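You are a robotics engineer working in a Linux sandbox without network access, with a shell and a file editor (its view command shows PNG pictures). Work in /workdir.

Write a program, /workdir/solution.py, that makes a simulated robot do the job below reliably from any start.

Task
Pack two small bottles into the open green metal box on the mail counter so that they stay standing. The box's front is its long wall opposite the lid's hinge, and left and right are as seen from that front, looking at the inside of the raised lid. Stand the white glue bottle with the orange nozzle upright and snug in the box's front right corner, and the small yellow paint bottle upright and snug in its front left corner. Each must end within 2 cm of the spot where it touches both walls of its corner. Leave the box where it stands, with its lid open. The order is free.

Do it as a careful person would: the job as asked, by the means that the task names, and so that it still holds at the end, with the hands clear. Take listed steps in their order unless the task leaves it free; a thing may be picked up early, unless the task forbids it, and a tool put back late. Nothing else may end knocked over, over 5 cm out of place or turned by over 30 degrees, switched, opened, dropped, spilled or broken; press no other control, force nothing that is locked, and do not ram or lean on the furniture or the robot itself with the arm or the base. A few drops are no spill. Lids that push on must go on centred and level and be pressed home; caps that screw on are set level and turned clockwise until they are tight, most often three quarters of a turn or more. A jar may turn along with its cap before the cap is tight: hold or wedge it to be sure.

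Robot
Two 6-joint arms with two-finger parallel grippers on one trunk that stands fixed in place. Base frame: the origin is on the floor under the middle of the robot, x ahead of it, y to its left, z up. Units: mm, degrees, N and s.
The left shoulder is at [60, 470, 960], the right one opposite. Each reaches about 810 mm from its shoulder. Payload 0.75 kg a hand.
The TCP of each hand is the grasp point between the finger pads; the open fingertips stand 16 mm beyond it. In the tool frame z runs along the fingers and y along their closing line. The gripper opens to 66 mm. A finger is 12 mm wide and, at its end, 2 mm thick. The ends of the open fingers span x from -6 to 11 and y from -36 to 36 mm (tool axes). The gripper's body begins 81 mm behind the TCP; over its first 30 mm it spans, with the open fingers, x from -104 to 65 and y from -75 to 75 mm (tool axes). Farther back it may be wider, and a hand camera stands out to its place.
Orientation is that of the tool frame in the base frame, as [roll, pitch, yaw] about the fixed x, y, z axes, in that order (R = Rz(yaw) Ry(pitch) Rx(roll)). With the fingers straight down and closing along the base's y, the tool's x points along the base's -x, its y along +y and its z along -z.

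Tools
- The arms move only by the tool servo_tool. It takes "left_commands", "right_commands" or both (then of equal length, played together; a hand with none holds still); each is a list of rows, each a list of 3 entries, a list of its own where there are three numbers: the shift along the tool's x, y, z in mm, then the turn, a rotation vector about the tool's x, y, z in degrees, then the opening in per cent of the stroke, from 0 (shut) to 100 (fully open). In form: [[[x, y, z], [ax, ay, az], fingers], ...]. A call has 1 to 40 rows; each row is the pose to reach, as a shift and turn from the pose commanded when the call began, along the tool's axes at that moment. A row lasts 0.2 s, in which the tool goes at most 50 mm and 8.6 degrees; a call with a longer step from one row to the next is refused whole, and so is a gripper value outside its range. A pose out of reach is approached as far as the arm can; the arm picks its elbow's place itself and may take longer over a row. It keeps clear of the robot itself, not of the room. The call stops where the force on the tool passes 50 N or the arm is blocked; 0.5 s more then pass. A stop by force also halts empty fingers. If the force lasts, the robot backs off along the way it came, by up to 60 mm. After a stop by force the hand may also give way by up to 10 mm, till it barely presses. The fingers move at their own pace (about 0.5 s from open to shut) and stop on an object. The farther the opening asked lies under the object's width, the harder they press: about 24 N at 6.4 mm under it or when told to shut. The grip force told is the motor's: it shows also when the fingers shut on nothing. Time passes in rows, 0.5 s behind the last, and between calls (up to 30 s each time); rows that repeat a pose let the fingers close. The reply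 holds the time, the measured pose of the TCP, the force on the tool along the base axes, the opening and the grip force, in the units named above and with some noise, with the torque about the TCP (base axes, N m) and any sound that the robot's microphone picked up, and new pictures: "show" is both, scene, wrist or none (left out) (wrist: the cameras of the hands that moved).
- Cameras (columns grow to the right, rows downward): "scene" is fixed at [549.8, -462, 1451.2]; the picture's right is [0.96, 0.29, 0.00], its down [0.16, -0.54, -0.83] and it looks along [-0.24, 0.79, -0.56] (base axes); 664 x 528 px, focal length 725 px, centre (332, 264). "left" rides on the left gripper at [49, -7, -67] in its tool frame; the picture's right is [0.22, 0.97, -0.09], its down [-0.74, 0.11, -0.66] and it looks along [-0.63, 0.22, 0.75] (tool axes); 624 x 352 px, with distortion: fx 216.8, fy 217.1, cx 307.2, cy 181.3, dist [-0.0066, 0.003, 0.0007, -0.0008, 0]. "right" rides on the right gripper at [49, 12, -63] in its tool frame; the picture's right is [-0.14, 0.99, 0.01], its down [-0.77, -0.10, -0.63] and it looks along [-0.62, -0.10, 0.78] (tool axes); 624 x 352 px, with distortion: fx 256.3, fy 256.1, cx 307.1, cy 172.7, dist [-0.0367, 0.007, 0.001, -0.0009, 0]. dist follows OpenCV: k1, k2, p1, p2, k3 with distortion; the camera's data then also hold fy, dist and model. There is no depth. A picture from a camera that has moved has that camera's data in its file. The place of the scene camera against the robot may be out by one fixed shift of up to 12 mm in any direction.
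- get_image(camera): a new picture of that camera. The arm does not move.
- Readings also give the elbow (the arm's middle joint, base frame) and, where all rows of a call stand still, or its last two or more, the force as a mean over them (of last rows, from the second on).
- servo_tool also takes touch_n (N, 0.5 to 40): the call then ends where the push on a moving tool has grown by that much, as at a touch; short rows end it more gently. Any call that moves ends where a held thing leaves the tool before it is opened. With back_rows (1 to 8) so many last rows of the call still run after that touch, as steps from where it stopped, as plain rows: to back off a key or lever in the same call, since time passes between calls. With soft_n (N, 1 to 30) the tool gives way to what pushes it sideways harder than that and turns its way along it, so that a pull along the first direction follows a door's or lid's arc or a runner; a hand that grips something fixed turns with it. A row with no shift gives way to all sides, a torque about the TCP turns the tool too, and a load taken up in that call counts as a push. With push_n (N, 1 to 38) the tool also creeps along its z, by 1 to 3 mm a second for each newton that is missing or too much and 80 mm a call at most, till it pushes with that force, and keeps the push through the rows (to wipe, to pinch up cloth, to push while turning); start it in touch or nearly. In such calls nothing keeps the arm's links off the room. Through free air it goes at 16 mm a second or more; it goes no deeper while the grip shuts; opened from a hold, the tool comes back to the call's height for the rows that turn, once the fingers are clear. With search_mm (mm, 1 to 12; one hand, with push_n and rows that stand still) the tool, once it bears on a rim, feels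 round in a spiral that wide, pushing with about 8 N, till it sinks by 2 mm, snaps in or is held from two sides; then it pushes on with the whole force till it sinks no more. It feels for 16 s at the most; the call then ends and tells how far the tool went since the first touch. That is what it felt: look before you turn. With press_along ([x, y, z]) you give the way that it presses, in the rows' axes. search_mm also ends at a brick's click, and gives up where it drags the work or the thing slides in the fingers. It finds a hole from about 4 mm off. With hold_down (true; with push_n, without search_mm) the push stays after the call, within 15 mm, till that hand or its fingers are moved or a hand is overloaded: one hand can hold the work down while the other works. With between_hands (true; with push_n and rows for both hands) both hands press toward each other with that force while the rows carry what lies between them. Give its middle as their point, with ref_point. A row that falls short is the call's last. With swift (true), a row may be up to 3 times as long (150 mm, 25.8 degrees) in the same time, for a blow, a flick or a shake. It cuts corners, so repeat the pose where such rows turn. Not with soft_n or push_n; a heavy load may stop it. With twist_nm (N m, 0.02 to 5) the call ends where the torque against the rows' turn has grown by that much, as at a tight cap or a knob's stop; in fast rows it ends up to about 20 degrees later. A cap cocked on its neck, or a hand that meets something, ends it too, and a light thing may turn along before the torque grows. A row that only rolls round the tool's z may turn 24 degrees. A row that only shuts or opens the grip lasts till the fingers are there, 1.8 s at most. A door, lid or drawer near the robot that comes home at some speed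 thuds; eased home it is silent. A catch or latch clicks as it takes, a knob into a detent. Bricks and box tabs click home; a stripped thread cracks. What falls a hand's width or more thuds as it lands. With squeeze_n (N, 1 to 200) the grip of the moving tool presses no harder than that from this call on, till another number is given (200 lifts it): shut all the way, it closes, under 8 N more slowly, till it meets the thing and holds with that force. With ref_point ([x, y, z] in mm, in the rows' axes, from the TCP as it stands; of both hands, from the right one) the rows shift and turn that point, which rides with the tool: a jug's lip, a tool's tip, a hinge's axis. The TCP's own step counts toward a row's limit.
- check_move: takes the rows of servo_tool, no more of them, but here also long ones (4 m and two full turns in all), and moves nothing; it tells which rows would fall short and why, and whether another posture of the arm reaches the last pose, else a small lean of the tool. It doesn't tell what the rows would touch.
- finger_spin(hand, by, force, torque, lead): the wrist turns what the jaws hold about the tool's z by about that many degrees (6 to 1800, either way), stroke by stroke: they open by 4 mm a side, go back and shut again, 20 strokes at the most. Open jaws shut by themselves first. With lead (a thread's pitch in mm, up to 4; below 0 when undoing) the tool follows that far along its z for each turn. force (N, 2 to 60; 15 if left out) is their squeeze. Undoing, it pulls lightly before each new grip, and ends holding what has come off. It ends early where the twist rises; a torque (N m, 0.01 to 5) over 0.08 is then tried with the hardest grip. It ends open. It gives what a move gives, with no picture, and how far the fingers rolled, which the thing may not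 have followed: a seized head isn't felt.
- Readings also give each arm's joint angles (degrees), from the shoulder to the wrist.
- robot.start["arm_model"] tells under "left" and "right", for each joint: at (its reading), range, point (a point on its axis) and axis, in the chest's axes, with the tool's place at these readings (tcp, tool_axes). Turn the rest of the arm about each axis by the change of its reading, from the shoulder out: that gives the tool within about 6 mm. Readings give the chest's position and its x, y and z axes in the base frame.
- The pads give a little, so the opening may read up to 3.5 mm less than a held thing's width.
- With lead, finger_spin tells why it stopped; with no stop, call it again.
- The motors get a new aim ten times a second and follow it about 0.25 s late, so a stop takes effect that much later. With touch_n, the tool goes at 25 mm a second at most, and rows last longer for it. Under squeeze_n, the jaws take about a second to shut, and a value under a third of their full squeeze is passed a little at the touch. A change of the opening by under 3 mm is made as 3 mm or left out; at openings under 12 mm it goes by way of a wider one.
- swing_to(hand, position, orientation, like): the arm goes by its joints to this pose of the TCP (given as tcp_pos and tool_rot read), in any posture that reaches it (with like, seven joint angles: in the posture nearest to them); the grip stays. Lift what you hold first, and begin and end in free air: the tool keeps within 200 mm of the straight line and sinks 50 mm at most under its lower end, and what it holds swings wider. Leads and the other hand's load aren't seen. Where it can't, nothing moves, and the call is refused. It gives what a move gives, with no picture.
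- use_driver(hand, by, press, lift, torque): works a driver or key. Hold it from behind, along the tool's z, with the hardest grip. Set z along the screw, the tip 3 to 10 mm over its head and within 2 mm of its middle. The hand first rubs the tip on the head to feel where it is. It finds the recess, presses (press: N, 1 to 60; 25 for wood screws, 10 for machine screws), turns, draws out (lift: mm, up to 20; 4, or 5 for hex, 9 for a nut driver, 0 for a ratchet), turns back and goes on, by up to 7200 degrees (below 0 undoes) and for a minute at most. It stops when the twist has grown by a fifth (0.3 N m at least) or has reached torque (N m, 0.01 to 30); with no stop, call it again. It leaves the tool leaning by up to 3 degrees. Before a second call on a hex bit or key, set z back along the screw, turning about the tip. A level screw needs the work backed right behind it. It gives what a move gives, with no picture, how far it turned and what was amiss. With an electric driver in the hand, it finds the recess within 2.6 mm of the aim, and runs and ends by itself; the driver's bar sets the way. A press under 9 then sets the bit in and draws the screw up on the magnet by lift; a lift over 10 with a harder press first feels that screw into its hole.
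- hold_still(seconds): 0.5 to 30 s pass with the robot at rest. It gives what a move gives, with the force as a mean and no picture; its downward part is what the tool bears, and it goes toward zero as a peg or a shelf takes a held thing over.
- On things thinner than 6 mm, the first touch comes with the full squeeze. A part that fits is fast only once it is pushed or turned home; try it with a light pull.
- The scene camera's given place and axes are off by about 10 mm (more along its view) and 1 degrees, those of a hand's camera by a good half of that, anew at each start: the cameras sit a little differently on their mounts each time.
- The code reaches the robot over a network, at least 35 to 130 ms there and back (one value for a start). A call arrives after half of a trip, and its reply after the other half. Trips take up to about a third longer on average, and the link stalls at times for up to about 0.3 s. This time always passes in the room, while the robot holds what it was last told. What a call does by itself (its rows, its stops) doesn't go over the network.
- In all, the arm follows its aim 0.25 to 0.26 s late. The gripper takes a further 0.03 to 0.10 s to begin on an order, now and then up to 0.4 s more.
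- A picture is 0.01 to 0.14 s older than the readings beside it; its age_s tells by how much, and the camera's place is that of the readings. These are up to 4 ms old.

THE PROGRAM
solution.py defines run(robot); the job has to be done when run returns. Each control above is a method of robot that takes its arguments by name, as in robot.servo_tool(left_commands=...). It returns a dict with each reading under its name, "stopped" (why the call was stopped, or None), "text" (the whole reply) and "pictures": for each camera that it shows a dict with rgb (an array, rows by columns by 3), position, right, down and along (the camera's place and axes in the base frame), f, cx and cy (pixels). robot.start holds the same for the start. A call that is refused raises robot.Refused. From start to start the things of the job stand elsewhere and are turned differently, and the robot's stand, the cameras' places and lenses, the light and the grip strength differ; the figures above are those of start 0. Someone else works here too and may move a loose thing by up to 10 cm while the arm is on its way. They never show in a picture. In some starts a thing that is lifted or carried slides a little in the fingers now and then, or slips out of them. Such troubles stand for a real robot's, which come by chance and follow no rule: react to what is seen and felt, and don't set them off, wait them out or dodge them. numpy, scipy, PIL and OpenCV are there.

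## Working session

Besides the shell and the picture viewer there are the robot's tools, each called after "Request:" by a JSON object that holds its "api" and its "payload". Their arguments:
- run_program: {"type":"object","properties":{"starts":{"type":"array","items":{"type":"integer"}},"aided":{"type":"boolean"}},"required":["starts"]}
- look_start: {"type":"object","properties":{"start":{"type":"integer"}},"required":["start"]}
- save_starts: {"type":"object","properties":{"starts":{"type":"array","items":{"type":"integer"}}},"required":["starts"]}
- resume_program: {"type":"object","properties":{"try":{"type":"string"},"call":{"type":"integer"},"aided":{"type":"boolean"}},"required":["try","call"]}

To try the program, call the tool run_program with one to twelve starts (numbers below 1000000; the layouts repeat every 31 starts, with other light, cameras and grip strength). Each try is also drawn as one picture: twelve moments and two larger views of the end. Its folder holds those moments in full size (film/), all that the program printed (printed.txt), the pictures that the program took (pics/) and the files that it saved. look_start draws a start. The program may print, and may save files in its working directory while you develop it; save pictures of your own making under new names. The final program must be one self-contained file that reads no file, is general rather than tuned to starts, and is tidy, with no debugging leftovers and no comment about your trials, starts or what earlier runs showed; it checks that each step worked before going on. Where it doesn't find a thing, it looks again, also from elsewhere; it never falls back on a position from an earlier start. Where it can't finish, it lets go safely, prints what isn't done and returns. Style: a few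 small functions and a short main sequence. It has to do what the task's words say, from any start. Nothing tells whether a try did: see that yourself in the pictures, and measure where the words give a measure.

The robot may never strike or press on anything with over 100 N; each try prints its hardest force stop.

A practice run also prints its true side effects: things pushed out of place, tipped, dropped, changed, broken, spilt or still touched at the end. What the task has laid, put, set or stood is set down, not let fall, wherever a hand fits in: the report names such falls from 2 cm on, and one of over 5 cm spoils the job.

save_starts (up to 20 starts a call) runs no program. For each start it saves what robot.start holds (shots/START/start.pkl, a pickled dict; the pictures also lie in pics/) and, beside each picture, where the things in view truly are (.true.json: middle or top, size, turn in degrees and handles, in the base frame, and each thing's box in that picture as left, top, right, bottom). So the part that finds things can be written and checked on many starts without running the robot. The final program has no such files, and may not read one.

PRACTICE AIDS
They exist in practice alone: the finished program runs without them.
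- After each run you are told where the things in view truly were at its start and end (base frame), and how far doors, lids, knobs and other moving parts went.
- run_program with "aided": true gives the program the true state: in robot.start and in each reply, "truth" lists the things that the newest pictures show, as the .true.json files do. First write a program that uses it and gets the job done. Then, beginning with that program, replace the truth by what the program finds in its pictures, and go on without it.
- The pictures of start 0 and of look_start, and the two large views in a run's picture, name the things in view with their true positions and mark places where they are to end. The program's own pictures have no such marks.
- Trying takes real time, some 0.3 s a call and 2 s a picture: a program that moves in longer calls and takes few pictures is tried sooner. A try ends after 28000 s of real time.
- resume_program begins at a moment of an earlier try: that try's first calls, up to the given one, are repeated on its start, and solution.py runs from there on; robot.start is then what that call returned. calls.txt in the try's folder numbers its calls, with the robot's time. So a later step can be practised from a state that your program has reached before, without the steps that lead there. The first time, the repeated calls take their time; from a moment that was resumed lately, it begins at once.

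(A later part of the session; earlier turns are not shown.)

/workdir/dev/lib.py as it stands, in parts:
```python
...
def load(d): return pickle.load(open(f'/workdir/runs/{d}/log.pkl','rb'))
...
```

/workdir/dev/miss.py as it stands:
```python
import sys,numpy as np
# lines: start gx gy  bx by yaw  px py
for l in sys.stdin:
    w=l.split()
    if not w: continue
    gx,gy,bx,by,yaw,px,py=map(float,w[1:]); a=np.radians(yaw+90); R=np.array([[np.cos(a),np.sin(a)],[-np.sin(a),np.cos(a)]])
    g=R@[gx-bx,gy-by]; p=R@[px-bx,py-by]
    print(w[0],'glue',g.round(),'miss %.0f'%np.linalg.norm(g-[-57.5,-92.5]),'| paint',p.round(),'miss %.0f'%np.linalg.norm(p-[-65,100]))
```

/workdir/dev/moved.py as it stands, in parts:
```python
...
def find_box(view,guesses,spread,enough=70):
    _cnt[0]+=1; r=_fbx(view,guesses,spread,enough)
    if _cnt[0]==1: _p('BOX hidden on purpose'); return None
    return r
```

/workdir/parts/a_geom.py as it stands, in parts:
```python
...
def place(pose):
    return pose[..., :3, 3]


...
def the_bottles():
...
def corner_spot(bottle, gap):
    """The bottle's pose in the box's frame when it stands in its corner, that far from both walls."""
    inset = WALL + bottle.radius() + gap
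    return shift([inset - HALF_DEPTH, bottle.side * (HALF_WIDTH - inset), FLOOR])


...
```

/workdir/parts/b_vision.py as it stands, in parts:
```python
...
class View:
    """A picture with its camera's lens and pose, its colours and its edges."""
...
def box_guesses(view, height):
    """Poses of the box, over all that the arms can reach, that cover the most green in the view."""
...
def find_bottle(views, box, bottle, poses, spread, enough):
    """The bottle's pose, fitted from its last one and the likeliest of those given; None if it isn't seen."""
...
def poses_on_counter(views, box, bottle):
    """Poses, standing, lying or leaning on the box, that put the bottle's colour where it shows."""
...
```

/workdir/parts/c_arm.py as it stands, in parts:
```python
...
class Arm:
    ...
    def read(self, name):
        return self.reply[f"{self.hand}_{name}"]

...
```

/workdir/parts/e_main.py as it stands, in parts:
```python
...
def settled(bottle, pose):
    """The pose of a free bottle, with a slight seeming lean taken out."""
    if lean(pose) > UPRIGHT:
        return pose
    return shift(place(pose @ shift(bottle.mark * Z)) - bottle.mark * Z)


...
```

Request:
{"api": "run_program", "payload": {"starts": [224,225,226,227,228,229,230,231,232,233,234,235]}}

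```text
start 224: the program ran to its end; ended at 207 s after 143 calls; force stops 0; side effects: none; picture: runs/037_start224/film.png
truly, at the start (base frame, mm): glue bottle middle [641.0, -72.0, 933.0], turned -84.0 degrees; cash box inside top [608.0, 151.0, 866.0], turned -91.0 degrees; acrylic paint bottle middle [600.0, -152.0, 912.0], turned -109.0 degrees; cash box middle [608.0, 151.0, 898.0], turned -91.0 degrees
truly, at the end (base frame, mm): glue bottle middle [555.0, 69.0, 936.0], turned -72.0 degrees; cash box inside top [608.0, 151.0, 866.0], turned -91.0 degrees; acrylic paint bottle middle [556.0, 247.0, 915.0], turned -74.0 degrees; label maker print key middle [595.0, -534.0, 890.0], slid to -0.0 (shut 0.0, open 3.0); label maker clear key middle [597.0, -515.0, 890.0], slid to -0.0 (shut 0.0, open 3.0); label maker M key middle [602.0, -494.0, 890.0], slid to -0.0 (shut 0.0, open 3.0); label maker N key middle [604.0, -476.0, 890.0], slid to -0.0 (shut 0.0, open 3.0); label maker B key middle [606.0, -459.0, 890.0], slid to -0.0 (shut 0.0, open 3.0); label maker L key middle [619.0, -525.0, 890.0], slid to -0.0 (shut 0.0, open 3.0); label maker V key middle [607.0, -442.0, 890.0], slid to -0.0 (shut 0.0, open 3.0); label maker K key middle [621.0, -507.0, 890.0], slid to -0.0 (shut 0.0, open 3.0); label maker switch middle [594.0, -392.0, 895.0], slid to 0.0 (shut 0.0, open 16.0); label maker J key middle [623.0, -490.0, 890.0], slid to -0.0 (shut 0.0, open 3.0); tape roll middle [594.0, 429.0, 875.0], turned -88.0 degrees; label maker C key middle [609.0, -424.0, 890.0], slid to -0.0 (shut 0.0, open 3.0); label maker H key middle [624.0, -472.0, 890.0], slid to -0.0 (shut 0.0, open 3.0)
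truly, parts that move: label maker print key slides from 0 (shut) to 3 (open) mm: -0 at the start, -0 to -0 on the way, -0 at the end; label maker clear key slides from 0 (shut) to 3 (open) mm: -0 at the start, -0 to -0 on the way, -0 at the end; label maker M key slides from 0 (shut) to 3 (open) mm: -0 at the start, -0 to -0 on the way, -0 at the end; label maker N key slides from 0 (shut) to 3 (open) mm: -0 at the start, -0 to -0 on the way, -0 at the end; label maker B key slides from 0 (shut) to 3 (open) mm: -0 at the start, -0 to -0 on the way, -0 at the end; label maker L key slides from 0 (shut) to 3 (open) mm: -0 at the start, -0 to -0 on the way, -0 at the end; label maker V key slides from 0 (shut) to 3 (open) mm: -0 at the start, -0 to -0 on the way, -0 at the end; label maker K key slides from 0 (shut) to 3 (open) mm: -0 at the start, -0 to -0 on the way, -0 at the end

start 225: the program ran to its end; ended at 192 s after 136 calls; force stops 0; side effects: none; picture: runs/037_start225/film.png
truly, at the start (base frame, mm): glue bottle middle [600.0, 37.0, 929.0], turned -167.0 degrees; cash box inside top [552.0, 235.0, 862.0], turned -83.0 degrees; acrylic paint bottle middle [570.0, -59.0, 908.0], turned 91.0 degrees; cash box middle [552.0, 235.0, 894.0], turned -83.0 degrees; cash box lid middle [665.0, 249.0, 1013.0], turned to 105.0 degrees (shut 0.0, open 105.0); label maker switch middle [627.0, -294.0, 891.0], slid to 0.0 (shut 0.0, open 16.0)
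truly, at the end (base frame, mm): glue bottle middle [513.0, 138.0, 932.0], turned -162.0 degrees; cash box inside top [552.0, 235.0, 862.0], turned -83.0 degrees; acrylic paint bottle middle [483.0, 317.0, 911.0], turned 115.0 degrees; outgoing parcel middle [506.0, 683.0, 904.0], turned -79.0 degrees; tape roll middle [531.0, 498.0, 871.0], turned -96.0 degrees; label maker print key middle [618.0, -436.0, 886.0], slid to -0.0 (shut 0.0, open 3.0); label maker clear key middle [621.0, -417.0, 886.0], slid to -0.0 (shut 0.0, open 3.0)
truly, parts that move: cash box lid turns from 0 (shut) to 105 (open) degrees: 105 at the start, 105 to 105 on the way, 105 at the end; label maker switch slides from 0 (shut) to 16 (open) mm: 0 at the start, 0 to 0 on the way, 0 at the end; label maker A key slides from 0 (shut) to 3 (open) mm: -0 at the start, -0 to -0 on the way, -0 at the end; label maker Q key slides from 0 (shut) to 3 (open) mm: -0 at the start, -0 to -0 on the way, -0 at the end; label maker W key slides from 0 (shut) to 3 (open) mm: -0 at the start, -0 to -0 on the way, -0 at the end; label maker E key slides from 0 (shut) to 3 (open) mm: -0 at the start, -0 to -0 on the way, -0 at the end; laminator switch slides from 0 (shut) to 16 (open) mm: 0 at the start, 0 to 0 on the way, 0 at the end; label maker Z key slides from 0 (shut) to 3 (open) mm: -0 at the start, -0 to -0 on the way, -0 at the end

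start 226: the program ran to its end; ended at 226 s after 154 calls; force stops 0; side effects: none; picture: runs/037_start226/film.png
truly, at the start (base frame, mm): glue bottle middle [636.0, -148.0, 920.0], turned 165.0 degrees; cash box inside top [573.0, 47.0, 853.0], turned -85.0 degrees; acrylic paint bottle middle [595.0, -248.0, 899.0], turned -134.0 degrees; cash box middle [573.0, 47.0, 885.0], turned -85.0 degrees; cash box lid middle [686.0, 57.0, 1004.0], turned to 105.0 degrees (shut 0.0, open 105.0); tape roll middle [594.0, 264.0, 862.0], turned -33.0 degrees
truly, at the end (base frame, mm): glue bottle middle [533.0, -45.0, 923.0], turned 177.0 degrees; cash box inside top [573.0, 47.0, 853.0], turned -85.0 degrees; acrylic paint bottle middle [509.0, 134.0, 902.0], turned -93.0 degrees; outgoing parcel middle [539.0, 496.0, 940.0], turned -164.0 degrees
truly, parts that move: cash box lid turns from 0 (shut) to 105 (open) degrees: 105 at the start, 105 to 105 on the way, 105 at the end; sealer arm turns from 0 (shut) to 16 (open) degrees: -0 at the start, -0 to -0 on the way, -0 at the end; label maker A key slides from 0 (shut) to 3 (open) mm: -0 at the start, -0 to -0 on the way, -0 at the end; label maker Q key slides from 0 (shut) to 3 (open) mm: -0 at the start, -0 to -0 on the way, -0 at the end; label maker W key slides from 0 (shut) to 3 (open) mm: -0 at the start, -0 to -0 on the way, -0 at the end; laminator switch slides from 0 (shut) to 16 (open) mm: 0 at the start, 0 to 0 on the way, 0 at the end; postage print key slides from 0 (shut) to 3 (open) mm: -0 at the start, -0 to -0 on the way, -0 at the end; label maker switch slides from 0 (shut) to 16 (open) mm: 0 at the start, 0 to 0 on the way, 0 at the end

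start 227: the program ran to its end; ended at 256 s after 187 calls; force stops 0; side effects: none; picture: runs/037_start227/film.png
truly, at the start (base frame, mm): glue bottle middle [624.0, -9.0, 925.0], turned -150.0 degrees; cash box inside top [561.0, 231.0, 858.0], turned -86.0 degrees; acrylic paint bottle middle [578.0, -83.0, 904.0], turned -168.0 degrees; cash box middle [561.0, 231.0, 890.0], turned -86.0 degrees; cash box lid middle [674.0, 239.0, 1009.0], turned to 105.0 degrees (shut 0.0, open 105.0); tape roll middle [589.0, 455.0, 867.0], turned -28.0 degrees
truly, at the end (base frame, mm): glue bottle middle [515.0, 139.0, 928.0], turned -136.0 degrees; acrylic paint bottle middle [492.0, 322.0, 907.0], turned -127.0 degrees; outgoing parcel middle [537.0, 680.0, 900.0], turned -82.0 degrees; tape roll middle [589.0, 455.0, 867.0], turned -28.0 degrees
truly, parts that move: cash box lid turns from 0 (shut) to 105 (open) degrees: 105 at the start, 105 to 105 on the way, 105 at the end; label maker Z key slides from 0 (shut) to 3 (open) mm: -0 at the start, -0 to -0 on the way, -0 at the end; label maker A key slides from 0 (shut) to 3 (open) mm: -0 at the start, -0 to -0 on the way, -0 at the end; label maker Q key slides from 0 (shut) to 3 (open) mm: -0 at the start, -0 to -0 on the way, -0 at the end; label maker X key slides from 0 (shut) to 3 (open) mm: -0 at the start, -0 to -0 on the way, -0 at the end; label maker S key slides from 0 (shut) to 3 (open) mm: -0 at the start, -0 to -0 on the way, -0 at the end; label maker W key slides from 0 (shut) to 3 (open) mm: -0 at the start, -0 to -0 on the way, -0 at the end; label maker C key slides from 0 (shut) to 3 (open) mm: -0 at the start, -0 to -0 on the way, -0 at the end

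start 228: the program ran to its end; ended at 195 s after 140 calls; force stops 0; side effects: none; picture: runs/037_start228/film.png
truly, at the start (base frame, mm): 
truly, at the end (base frame, mm): 
truly, parts that move: label maker Q key slides from 0 (shut) to 3 (open) mm: -0 at the start, -0 to -0 on the way, -0 at the end; label maker A key slides from 0 (shut) to 3 (open) mm: -0 at the start, -0 to -0 on the way, -0 at the end; label maker Z key slides from 0 (shut) to 3 (open) mm: -0 at the start, -0 to -0 on the way, -0 at the end; label maker switch slides from 0 (shut) to 16 (open) mm: 0 at the start, 0 to 0 on the way, 0 at the end; label maker W key slides from 0 (shut) to 3 (open) mm: -0 at the start, -0 to -0 on the way, -0 at the end; label maker S key slides from 0 (shut) to 3 (open) mm: -0 at the start, -0 to -0 on the way, -0 at the end; label maker X key slides from 0 (shut) to 3 (open) mm: -0 at the start, -0 to -0 on the way, -0 at the end; label maker E key slides from 0 (shut) to 3 (open) mm: -0 at the start, -0 to -0 on the way, -0 at the end

start 229: the program ran to its end; ended at 211 s after 145 calls; force stops 0; side effects: none; picture: runs/037_start229/film.png
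truly, at the start (base frame, mm): glue bottle middle [573.0, -139.0, 922.0], turned 44.0 degrees; cash box inside top [534.0, 95.0, 855.0], turned -84.0 degrees; acrylic paint bottle middle [527.0, -193.0, 901.0], turned -151.0 degrees; cash box middle [534.0, 95.0, 887.0], turned -84.0 degrees; label maker print key middle [608.0, -610.0, 880.0], slid to -0.0 (shut 0.0, open 3.0); label maker clear key middle [606.0, -591.0, 880.0], slid to -0.0 (shut 0.0, open 3.0); cash box lid middle [647.0, 107.0, 1006.0], turned to 105.0 degrees (shut 0.0, open 105.0); label maker L key middle [630.0, -595.0, 880.0], slid to -0.0 (shut 0.0, open 3.0); label maker K key middle [628.0, -578.0, 880.0], slid to -0.0 (shut 0.0, open 3.0); label maker P key middle [651.0, -605.0, 880.0], slid to -0.0 (shut 0.0, open 3.0); label maker O key middle [649.0, -587.0, 880.0], slid to -0.0 (shut 0.0, open 3.0); label maker I key middle [648.0, -570.0, 880.0], slid to -0.0 (shut 0.0, open 3.0); invoice middle [680.0, -764.0, 853.0], its own corners [[587.0, -914.0, 853.0], [802.0, -892.0, 853.0], [774.0, -614.0, 853.0], [559.0, -636.0, 853.0]], 100% lying open; tape roll middle [535.0, 366.0, 864.0], turned -36.0 degrees; label maker middle [646.0, -526.0, 874.0], turned -84.0 degrees
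truly, at the end (base frame, mm): 
truly, parts that move: label maker print key slides from 0 (shut) to 3 (open) mm: -0 at the start, -0 to -0 on the way, -0 at the end; label maker clear key slides from 0 (shut) to 3 (open) mm: -0 at the start, -0 to -0 on the way, -0 at the end; cash box lid turns from 0 (shut) to 105 (open) degrees: 105 at the start, 105 to 105 on the way, 105 at the end; label maker L key slides from 0 (shut) to 3 (open) mm: -0 at the start, -0 to -0 on the way, -0 at the end; label maker K key slides from 0 (shut) to 3 (open) mm: -0 at the start, -0 to -0 on the way, -0 at the end; label maker P key slides from 0 (shut) to 3 (open) mm: -0 at the start, -0 to -0 on the way, -0 at the end; label maker O key slides from 0 (shut) to 3 (open) mm: -0 at the start, -0 to -0 on the way, -0 at the end; label maker I key slides from 0 (shut) to 3 (open) mm: -0 at the start, -0 to -0 on the way, -0 at the end

start 230: the program ran to its end; ended at 204 s after 136 calls; force stops 0; side effects: none; picture: runs/037_start230/film.png
truly, at the start (base frame, mm): glue bottle middle [572.0, -27.0, 933.0], turned -125.0 degrees; cash box inside top [569.0, 178.0, 866.0], turned -93.0 degrees; acrylic paint bottle middle [546.0, -147.0, 912.0], turned 63.0 degrees; cash box middle [569.0, 178.0, 898.0], turned -93.0 degrees; cash box lid middle [682.0, 171.0, 1017.0], turned to 105.0 degrees (shut 0.0, open 105.0); sticker pack middle [656.0, -171.0, 865.0], turned -108.0 degrees; tape roll middle [617.0, 406.0, 875.0], turned -79.0 degrees; label maker Q key middle [585.0, -351.0, 891.0], slid to -0.0 (shut 0.0, open 3.0)
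truly, at the end (base frame, mm): glue bottle middle [514.0, 91.0, 936.0], turned -122.0 degrees; acrylic paint bottle middle [520.0, 275.0, 915.0], turned 105.0 degrees; label maker M key middle [530.0, -462.0, 891.0], slid to -0.0 (shut 0.0, open 3.0); label maker N key middle [533.0, -445.0, 891.0], slid to -0.0 (shut 0.0, open 3.0); label maker B key middle [535.0, -427.0, 891.0], slid to -0.0 (shut 0.0, open 3.0); label maker V key middle [537.0, -410.0, 891.0], slid to -0.0 (shut 0.0, open 3.0); label maker H key middle [553.0, -441.0, 891.0], slid to -0.0 (shut 0.0, open 3.0); label maker C key middle [540.0, -393.0, 891.0], slid to -0.0 (shut 0.0, open 3.0); label maker G key middle [556.0, -424.0, 891.0], slid to -0.0 (shut 0.0, open 3.0); label maker switch middle [526.0, -359.0, 895.0], slid to 0.0 (shut 0.0, open 16.0); label maker F key middle [558.0, -407.0, 891.0], slid to -0.0 (shut 0.0, open 3.0); outgoing parcel middle [604.0, 626.0, 933.0], turned -89.0 degrees; label maker X key middle [542.0, -375.0, 891.0], slid to -0.0 (shut 0.0, open 3.0); label maker D key middle [560.0, -389.0, 891.0], slid to -0.0 (shut 0.0, open 3.0); label maker Z key middle [544.0, -358.0, 891.0], slid to -0.0 (shut 0.0, open 3.0); label maker T key middle [576.0, -421.0, 891.0], slid to -0.0 (shut 0.0, open 3.0)
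truly, parts that move: cash box lid turns from 0 (shut) to 105 (open) degrees: 105 at the start, 105 to 105 on the way, 105 at the end; label maker Q key slides from 0 (shut) to 3 (open) mm: -0 at the start, -0 to -0 on the way, -0 at the end; label maker I key slides from 0 (shut) to 3 (open) mm: -0 at the start, -0 to -0 on the way, -0 at the end; sealer arm turns from 0 (shut) to 16 (open) degrees: -0 at the start, -0 to -0 on the way, -0 at the end; laminator switch slides from 0 (shut) to 16 (open) mm: 0 at the start, 0 to 0 on the way, 0 at the end; label maker A key slides from 0 (shut) to 3 (open) mm: -0 at the start, -0 to -0 on the way, -0 at the end; label maker W key slides from 0 (shut) to 3 (open) mm: -0 at the start, -0 to -0 on the way, -0 at the end; label maker clear key slides from 0 (shut) to 3 (open) mm: -0 at the start, -0 to -0 on the way, -0 at the end

start 231: the program ran to its end; ended at 202 s after 140 calls; force stops 0; side effects: none; picture: runs/037_start231/film.png
truly, at the start (base frame, mm): glue bottle middle [538.0, 18.0, 930.0], turned 25.0 degrees; cash box inside top [515.0, 250.0, 863.0], turned -84.0 degrees; acrylic paint bottle middle [547.0, -79.0, 909.0], turned -66.0 degrees; cash box middle [515.0, 250.0, 895.0], turned -84.0 degrees; cash box lid middle [628.0, 262.0, 1014.0], turned to 105.0 degrees (shut 0.0, open 105.0); invoice middle [661.0, -609.0, 861.0], its own corners [[568.0, -759.0, 861.0], [783.0, -737.0, 861.0], [755.0, -460.0, 861.0], [540.0, -482.0, 861.0]], 100% lying open; tape roll middle [541.0, 508.0, 872.0], turned -64.0 degrees; label maker switch middle [560.0, -315.0, 893.0], slid to 0.0 (shut 0.0, open 16.0); label maker middle [627.0, -372.0, 882.0], turned -84.0 degrees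; laminator switch middle [785.0, 195.0, 942.0], slid to 0.0 (shut 0.0, open 16.0); pouch laminator middle [781.0, 287.0, 898.0], turned -84.0 degrees
truly, at the end (base frame, mm): glue bottle middle [477.0, 155.0, 933.0], turned 31.0 degrees; cash box inside top [515.0, 250.0, 863.0], turned -84.0 degrees; acrylic paint bottle middle [444.0, 340.0, 912.0], turned -33.0 degrees; outgoing parcel middle [477.0, 699.0, 905.0], turned -80.0 degrees; tape roll middle [541.0, 508.0, 872.0], turned -64.0 degrees; label maker M key middle [588.0, -414.0, 888.0], slid to -0.0 (shut 0.0, open 3.0); label maker N key middle [586.0, -397.0, 888.0], slid to -0.0 (shut 0.0, open 3.0); label maker B key middle [584.0, -379.0, 888.0], slid to -0.0 (shut 0.0, open 3.0); label maker V key middle [583.0, -362.0, 888.0], slid to -0.0 (shut 0.0, open 3.0); label maker J key middle [607.0, -406.0, 888.0], slid to -0.0 (shut 0.0, open 3.0); postage print key middle [632.0, 639.0, 897.0], slid to -0.0 (shut 0.0, open 3.0)
truly, parts that move: cash box lid turns from 0 (shut) to 105 (open) degrees: 105 at the start, 105 to 105 on the way, 105 at the end; label maker switch slides from 0 (shut) to 16 (open) mm: 0 at the start, 0 to 0 on the way, 0 at the end; laminator switch slides from 0 (shut) to 16 (open) mm: 0 at the start, 0 to 0 on the way, 0 at the end; postage print key slides from 0 (shut) to 3 (open) mm: -0 at the start, -0 to -0 on the way, -0 at the end; label maker M key slides from 0 (shut) to 3 (open) mm: -0 at the start, -0 to -0 on the way, -0 at the end; label maker N key slides from 0 (shut) to 3 (open) mm: -0 at the start, -0 to -0 on the way, -0 at the end; label maker B key slides from 0 (shut) to 3 (open) mm: -0 at the start, -0 to -0 on the way, -0 at the end; label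 maker L key slides from 0 (shut) to 3 (open) mm: -0 at the start, -0 to -0 on the way, -0 at the end

start 232: the program ran to its end; ended at 228 s after 157 calls; force stops 0; side effects: none; picture: runs/037_start232/film.png
truly, at the start (base frame, mm): 
truly, at the end (base frame, mm): glue bottle middle [511.0, 35.0, 925.0], turned -138.0 degrees; cash box inside top [558.0, 122.0, 855.0], turned -87.0 degrees; acrylic paint bottle middle [490.0, 211.0, 904.0], turned 82.0 degrees; outgoing parcel middle [544.0, 572.0, 897.0], turned -83.0 degrees; label maker print key middle [563.0, -550.0, 879.0], slid to -0.0 (shut 0.0, open 3.0); label maker clear key middle [566.0, -531.0, 879.0], slid to -0.0 (shut 0.0, open 3.0); label maker M key middle [573.0, -510.0, 879.0], slid to -0.0 (shut 0.0, open 3.0); label maker N key middle [576.0, -493.0, 879.0], slid to -0.0 (shut 0.0, open 3.0); label maker B key middle [579.0, -475.0, 879.0], slid to -0.0 (shut 0.0, open 3.0); label maker L key middle [587.0, -542.0, 879.0], slid to -0.0 (shut 0.0, open 3.0); label maker K key middle [590.0, -525.0, 879.0], slid to -0.0 (shut 0.0, open 3.0); label maker V key middle [582.0, -458.0, 879.0], slid to -0.0 (shut 0.0, open 3.0); label maker J key middle [593.0, -507.0, 879.0], slid to -0.0 (shut 0.0, open 3.0); label maker C key middle [585.0, -441.0, 879.0], slid to -0.0 (shut 0.0, open 3.0); label maker H key middle [597.0, -490.0, 879.0], slid to -0.0 (shut 0.0, open 3.0); label maker G key middle [600.0, -473.0, 879.0], slid to -0.0 (shut 0.0, open 3.0)
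truly, parts that move: cash box lid turns from 0 (shut) to 105 (open) degrees: 105 at the start, 105 to 105 on the way, 105 at the end; label maker P key slides from 0 (shut) to 3 (open) mm: -0 at the start, -0 to -0 on the way, -0 at the end; label maker N key slides from 0 (shut) to 3 (open) mm: -0 at the start, -0 to -0 on the way, -0 at the end; label maker J key slides from 0 (shut) to 3 (open) mm: -0 at the start, -0 to -0 on the way, -0 at the end; label maker B key slides from 0 (shut) to 3 (open) mm: -0 at the start, -0 to -0 on the way, -0 at the end; label maker H key slides from 0 (shut) to 3 (open) mm: -0 at the start, -0 to -0 on the way, -0 at the end; label maker U key slides from 0 (shut) to 3 (open) mm: -0 at the start, -0 to -0 on the way, -0 at the end; label maker V key slides from 0 (shut) to 3 (open) mm: -0 at the start, -0 to -0 on the way, -0 at the end

start 233: the program ran to its end; ended at 272 s after 189 calls; force stops 0; side effects: none; picture: runs/037_start233/film.png
truly, at the start (base frame, mm): glue bottle middle [593.0, -90.0, 920.0], turned -84.0 degrees; cash box inside top [603.0, 139.0, 853.0], turned -95.0 degrees; acrylic paint bottle middle [571.0, -166.0, 899.0], turned -49.0 degrees; cash box middle [603.0, 139.0, 885.0], turned -95.0 degrees; label maker switch middle [546.0, -408.0, 882.0], slid to 0.0 (shut 0.0, open 16.0); label maker Z key middle [564.0, -408.0, 877.0], slid to -0.0 (shut 0.0, open 3.0); tape roll middle [626.0, 336.0, 862.0], turned 121.0 degrees; label maker X key middle [561.0, -425.0, 877.0], slid to -0.0 (shut 0.0, open 3.0); label maker A key middle [585.0, -406.0, 877.0], slid to -0.0 (shut 0.0, open 3.0); cash box lid middle [716.0, 129.0, 1004.0], turned to 105.0 degrees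 (shut 0.0, open 105.0); sticker pack middle [687.0, -204.0, 852.0], turned -98.0 degrees; label maker C key middle [557.0, -442.0, 877.0], slid to -0.0 (shut 0.0, open 3.0); label maker S key middle [582.0, -423.0, 877.0], slid to -0.0 (shut 0.0, open 3.0); label maker Q key middle [606.0, -404.0, 877.0], slid to -0.0 (shut 0.0, open 3.0); label maker D key middle [578.0, -440.0, 877.0], slid to -0.0 (shut 0.0, open 3.0); label maker V key middle [553.0, -459.0, 877.0], slid to -0.0 (shut 0.0, open 3.0)
truly, at the end (base frame, mm): glue bottle middle [546.0, 63.0, 923.0], turned -74.0 degrees; cash box inside top [603.0, 139.0, 853.0], turned -95.0 degrees; acrylic paint bottle middle [557.0, 239.0, 902.0], turned 27.0 degrees; label maker print key middle [531.0, -550.0, 877.0], slid to -0.0 (shut 0.0, open 3.0); label maker clear key middle [535.0, -532.0, 877.0], slid to -0.0 (shut 0.0, open 3.0); label maker M key middle [543.0, -511.0, 877.0], slid to -0.0 (shut 0.0, open 3.0); label maker N key middle [546.0, -494.0, 877.0], slid to -0.0 (shut 0.0, open 3.0); label maker L key middle [556.0, -543.0, 877.0], slid to -0.0 (shut 0.0, open 3.0); label maker B key middle [550.0, -476.0, 877.0], slid to -0.0 (shut 0.0, open 3.0); label maker K key middle [560.0, -526.0, 877.0], slid to -0.0 (shut 0.0, open 3.0); label maker V key middle [553.0, -459.0, 877.0], slid to -0.0 (shut 0.0, open 3.0); label maker J key middle [563.0, -509.0, 877.0], slid to -0.0 (shut 0.0, open 3.0); label maker switch middle [546.0, -408.0, 882.0], slid to 0.0 (shut 0.0, open 16.0); label maker H key middle [567.0, -492.0, 877.0], slid to -0.0 (shut 0.0, open 3.0); label maker C key middle [557.0, -442.0, 877.0], slid to -0.0 (shut 0.0, open 3.0); label maker P key middle [573.0, -559.0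, 877.0], slid to -0.0 (shut 0.0, open 3.0)
truly, parts that move: label maker switch slides from 0 (shut) to 16 (open) mm: 0 at the start, 0 to 0 on the way, 0 at the end; label maker Z key slides from 0 (shut) to 3 (open) mm: -0 at the start, -0 to -0 on the way, -0 at the end; label maker X key slides from 0 (shut) to 3 (open) mm: -0 at the start, -0 to -0 on the way, -0 at the end; label maker A key slides from 0 (shut) to 3 (open) mm: -0 at the start, -0 to -0 on the way, -0 at the end; cash box lid turns from 0 (shut) to 105 (open) degrees: 105 at the start, 105 to 105 on the way, 105 at the end; label maker C key slides from 0 (shut) to 3 (open) mm: -0 at the start, -0 to -0 on the way, -0 at the end; label maker S key slides from 0 (shut) to 3 (open) mm: -0 at the start, -0 to -0 on the way, -0 at the end; label maker Q key slides from 0 (shut) to 3 (open) mm: -0 at the start, -0 to -0 on the way, -0 at the end
Setback with the paint bottle: the paint bottle has left the fingers
Setback with the paint bottle: stopped in row 4 (left hand): the held thing left the tool; the commanded pose is now the measured one

start 234: the program ran to its end; ended at 151 s after 108 calls; force stops 0; side effects: none; picture: runs/037_start234/film.png
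truly, at the start (base frame, mm): glue bottle middle [609.0, 33.0, 934.0], turned -107.0 degrees; cash box inside top [576.0, 285.0, 867.0], turned -85.0 degrees; acrylic paint bottle middle [564.0, -25.0, 913.0], turned -94.0 degrees; cash box middle [576.0, 285.0, 899.0], turned -85.0 degrees; label maker switch middle [610.0, -281.0, 897.0], slid to 0.0 (shut 0.0, open 16.0); cash box lid middle [689.0, 295.0, 1018.0], turned to 105.0 degrees (shut 0.0, open 105.0)
truly, at the end (base frame, mm): glue bottle middle [540.0, 190.0, 937.0], turned -99.0 degrees; cash box inside top [576.0, 285.0, 867.0], turned -85.0 degrees; acrylic paint bottle middle [512.0, 373.0, 916.0], turned -58.0 degrees; outgoing parcel middle [547.0, 735.0, 954.0], turned 8.0 degrees; tape roll middle [580.0, 558.0, 876.0], turned -134.0 degrees
truly, parts that move: label maker switch slides from 0 (shut) to 16 (open) mm: 0 at the start, 0 to 0 on the way, 0 at the end; cash box lid turns from 0 (shut) to 105 (open) degrees: 105 at the start, 105 to 105 on the way, 105 at the end; label maker Z key slides from 0 (shut) to 3 (open) mm: -0 at the start, -0 to -0 on the way, -0 at the end; label maker A key slides from 0 (shut) to 3 (open) mm: -0 at the start, -0 to -0 on the way, -0 at the end; label maker Q key slides from 0 (shut) to 3 (open) mm: -0 at the start, -0 to -0 on the way, -0 at the end; label maker S key slides from 0 (shut) to 3 (open) mm: -0 at the start, -0 to -0 on the way, -0 at the end; label maker X key slides from 0 (shut) to 3 (open) mm: -0 at the start, -0 to -0 on the way, -0 at the end; label maker W key slides from 0 (shut) to 3 (open) mm: -0 at the start, -0 to -0 on the way, -0 at the end

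start 235: the program ran to its end; ended at 173 s after 113 calls; force stops 0; side effects: none; picture: runs/037_start235/film.png
truly, at the start (base frame, mm): glue bottle middle [588.0, 24.0, 927.0], turned 49.0 degrees; cash box inside top [549.0, 231.0, 860.0], turned -87.0 degrees; acrylic paint bottle middle [544.0, -58.0, 906.0], turned -144.0 degrees; cash box middle [549.0, 231.0, 892.0], turned -87.0 degrees; cash box lid middle [662.0, 236.0, 1011.0], turned to 105.0 degrees (shut 0.0, open 105.0); sticker pack middle [663.0, -100.0, 859.0], turned -103.0 degrees
truly, at the end (base frame, mm): glue bottle middle [503.0, 136.0, 930.0], turned 47.0 degrees; cash box inside top [549.0, 230.0, 860.0], turned -87.0 degrees; acrylic paint bottle middle [482.0, 319.0, 909.0], turned 124.0 degrees; outgoing parcel middle [537.0, 680.0, 927.0], turned -83.0 degrees; tape roll middle [563.0, 503.0, 869.0], turned -87.0 degrees; label maker print key middle [572.0, -448.0, 885.0], slid to -0.0 (shut 0.0, open 3.0); label maker clear key middle [573.0, -429.0, 885.0], slid to -0.0 (shut 0.0, open 3.0); label maker M key middle [578.0, -407.0, 885.0], slid to -0.0 (shut 0.0, open 3.0); label maker L key middle [596.0, -438.0, 885.0], slid to -0.0 (shut 0.0, open 3.0); label maker N key middle [579.0, -390.0, 885.0], slid to -0.0 (shut 0.0, open 3.0); label maker K key middle [597.0, -420.0, 885.0], slid to -0.0 (shut 0.0, open 3.0); label maker B key middle [581.0, -372.0, 885.0], slid to -0.0 (shut 0.0, open 3.0); label maker J key middle [598.0, -403.0, 885.0], slid to -0.0 (shut 0.0, open 3.0); label maker P key middle [615.0, -451.0, 885.0], slid to -0.0 (shut 0.0, open 3.0); label maker O key middle [616.0, -433.0, 885.0], slid to -0.0 (shut 0.0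, open 3.0); label maker V key middle [582.0, -355.0, 885.0], slid to -0.0 (shut 0.0, open 3.0)
truly, parts that move: cash box lid turns from 0 (shut) to 105 (open) degrees: 105 at the start, 105 to 105 on the way, 105 at the end; label maker K key slides from 0 (shut) to 3 (open) mm: -0 at the start, -0 to -0 on the way, -0 at the end; label maker B key slides from 0 (shut) to 3 (open) mm: -0 at the start, -0 to -0 on the way, -0 at the end; label maker J key slides from 0 (shut) to 3 (open) mm: -0 at the start, -0 to -0 on the way, -0 at the end; label maker P key slides from 0 (shut) to 3 (open) mm: -0 at the start, -0 to -0 on the way, -0 at the end; label maker O key slides from 0 (shut) to 3 (open) mm: -0 at the start, -0 to -0 on the way, -0 at the end; label maker V key slides from 0 (shut) to 3 (open) mm: -0 at the start, -0 to -0 on the way, -0 at the end; label maker H key slides from 0 (shut) to 3 (open) mm: -0 at the start, -0 to -0 on the way, -0 at the end
Setback with the glue bottle: the glue bottle has left the fingers
```

```bash
cd /workdir; python3 dev/miss.py <<E
224 555 69 608 151 -91 556 247
225 513 138 552 235 -83 483 317
226 533 -45 573 47 -85 509 134
227 515 139 561 231 -86 492 322
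230 514 91 569 178 -93 520 275
231 477 155 515 250 -84 444 340
232 511 35 558 122 -87 490 211
233 546 63 603 139 -95 557 239
234 540 190 576 285 -85 512 373
235 503 136 549 230 -87 482 319
E
cmp solution.py runs/037_start235/solution.py && echo same; ls runs/037_start228/film runs/037_start228/pics | tail -32
```

```text
224 glue [-52. -83.] miss 11 | paint [-54.  95.] miss 12
225 glue [-51. -92.] miss 7 | paint [-58.  90.] miss 12
226 glue [-48. -88.] miss 11 | paint [-56.  92.] miss 12
227 glue [-52. -89.] miss 7 | paint [-62.  96.] miss 5
230 glue [-50. -90.] miss 8 | paint [-54.  94.] miss 12
231 glue [-48. -91.] miss 10 | paint [-61.  97.] miss 5
232 glue [-51. -84.] miss 10 | paint [-63.  92.] miss 8
233 glue [-50. -81.] miss 14 | paint [-55.  96.] miss 11
234 glue [-44. -92.] miss 13 | paint [-56.  93.] miss 11
235 glue [-51. -91.] miss 7 | paint [-62.  92.] miss 8
same
111_left.json
111_left.png
116_scene.json
116_scene.png
117_left.json
117_left.png
118_left.json
118_left.png
121_left.json
121_left.png
126_left.json
126_left.png
134_left.json
134_left.png
140_scene.json
140_scene.png
141_left.json
141_left.png
144_scene.json
144_scene.png
145_left.json
145_left.png
147_left.json
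147_left.png
156_scene.json
156_scene.png
157_left.json
157_left.png
158_scene.json
158_scene.png
159_left.json
159_left.png
```

View /workdir/runs/037_start228/film.png

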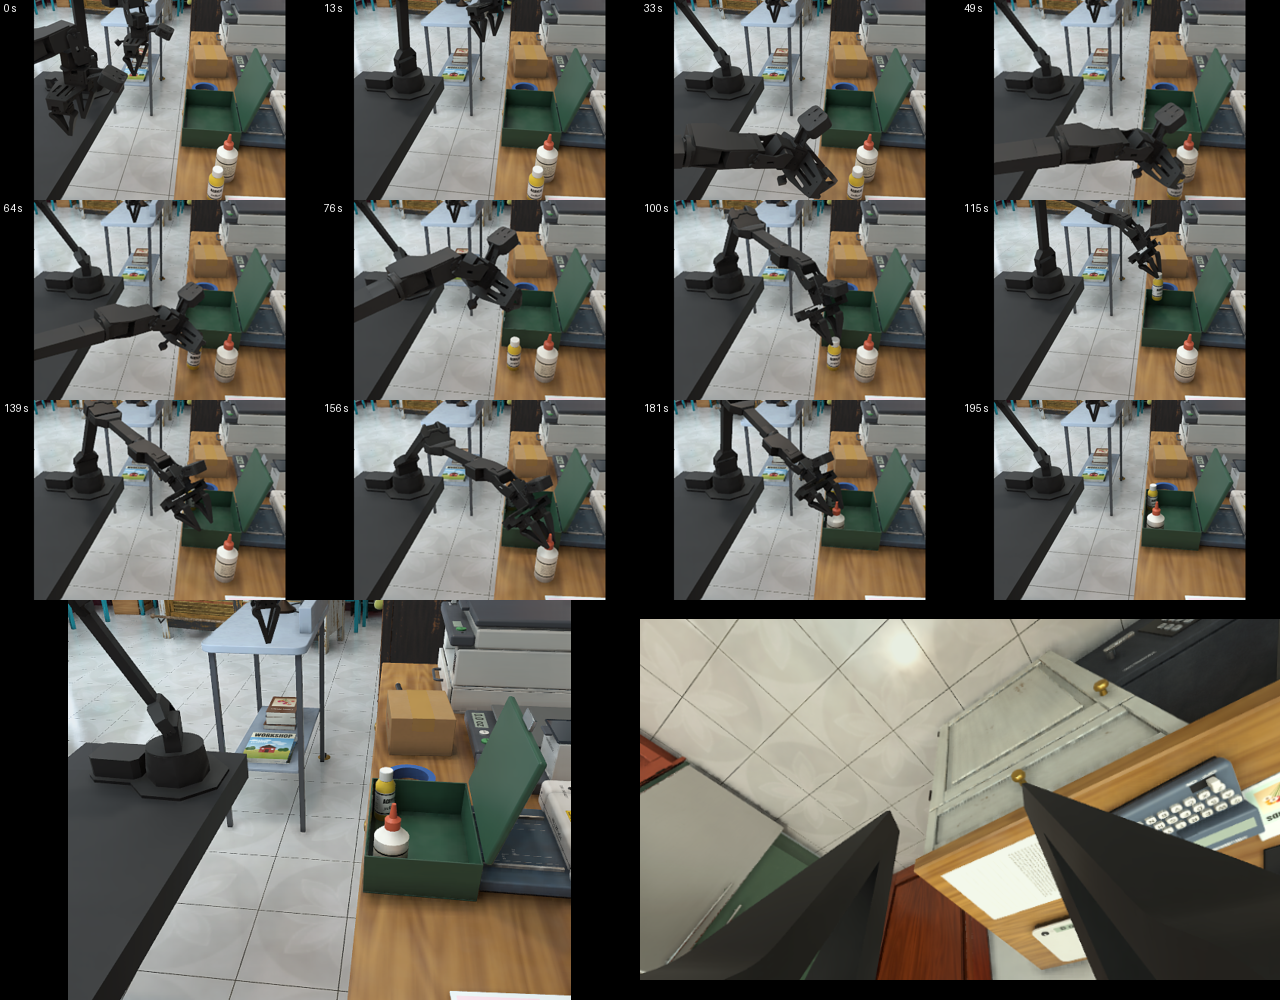

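View /workdir/runs/037_start229/film.png

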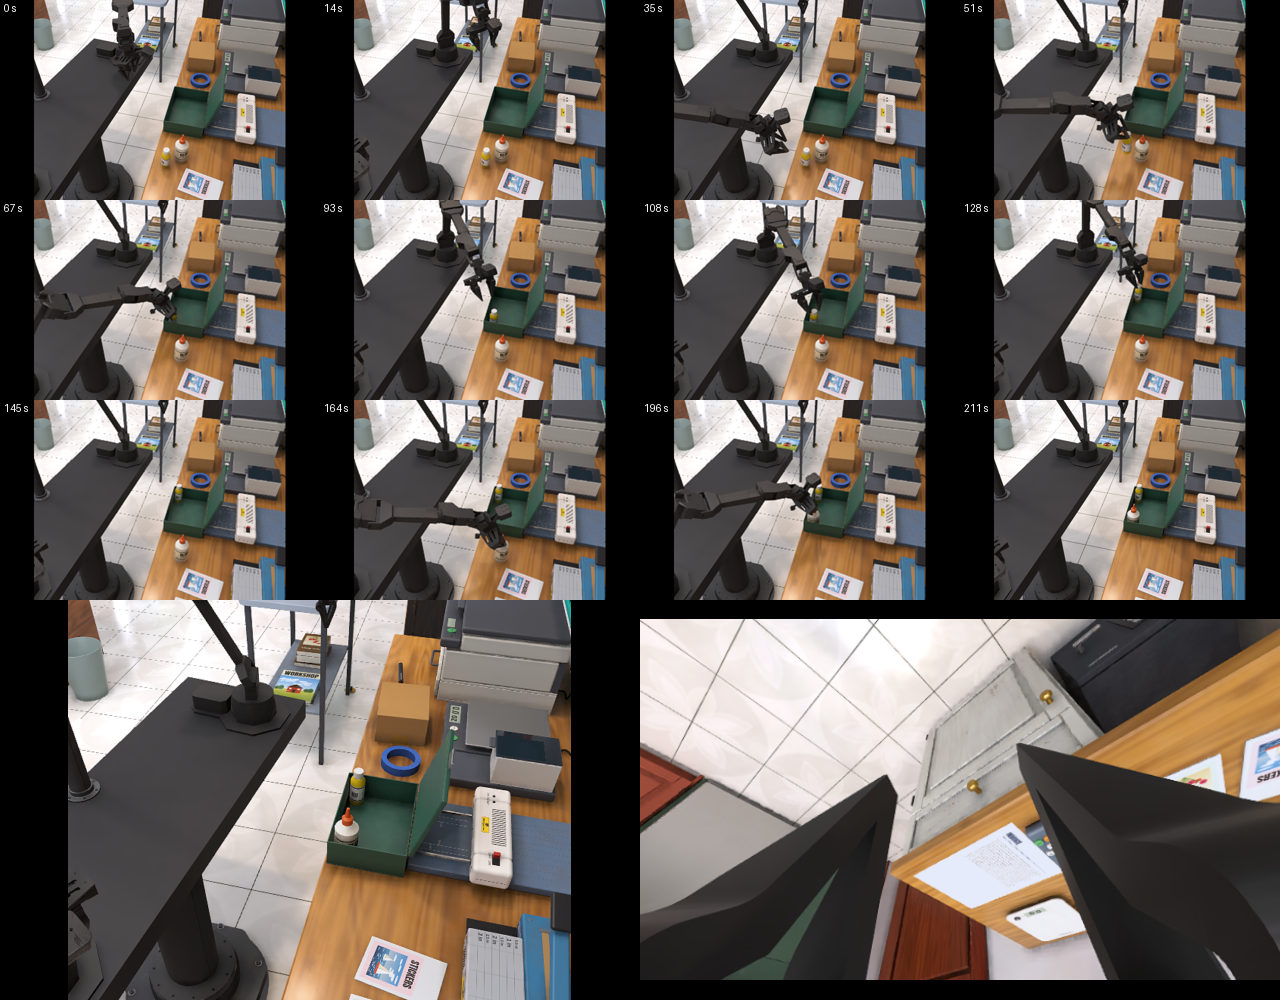

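```bash
cd /workdir && cat > dev/endmiss.py <<'E'
exec(open('/workdir/dev/lib.py').read())
def pic(f):
    d=json.load(open(f[:-4]+'.json')); d['rgb']=cv2.imread(f)[:,:,::-1]; return View(d)
for r in sys.argv[1:]:
    fs=sorted(glob.glob(f'/workdir/runs/{r}/pics/*_scene.png')); first,last=pic(fs[1]),pic(fs[-1])
    box=find_box(first,box_guesses(first,860),[20,20,20,1,1,6]); end=find_box(last,[box],[20,20,0,0,0,6],enough=30)
    o=[r,'box shift',place(inv(box)@end)[:2].round()]
    for b in the_bottles():
        p=find_bottle([last],box,b,poses_on_counter([last],box,b),[10,10,1.5,2,2,10],0.3)
        o+=[b.name,None if p is None else round(norm((place(settled(b,p))-place(box@corner_spot(b,0)))[:2]))]
    print(*o)
E
OMP_NUM_THREADS=1 python3 dev/endmiss.py 037_start228 037_start229 037_start224 037_start233
```

```text
037_start228 box shift [-0.  0.] paint bottle 5 glue bottle 12
037_start229 box shift [-0.  0.] paint bottle 8 glue bottle 12
037_start224 box shift [-0. -0.] paint bottle 10 glue bottle 6
037_start233 box shift [-0.  0.] paint bottle 10 glue bottle 8
```

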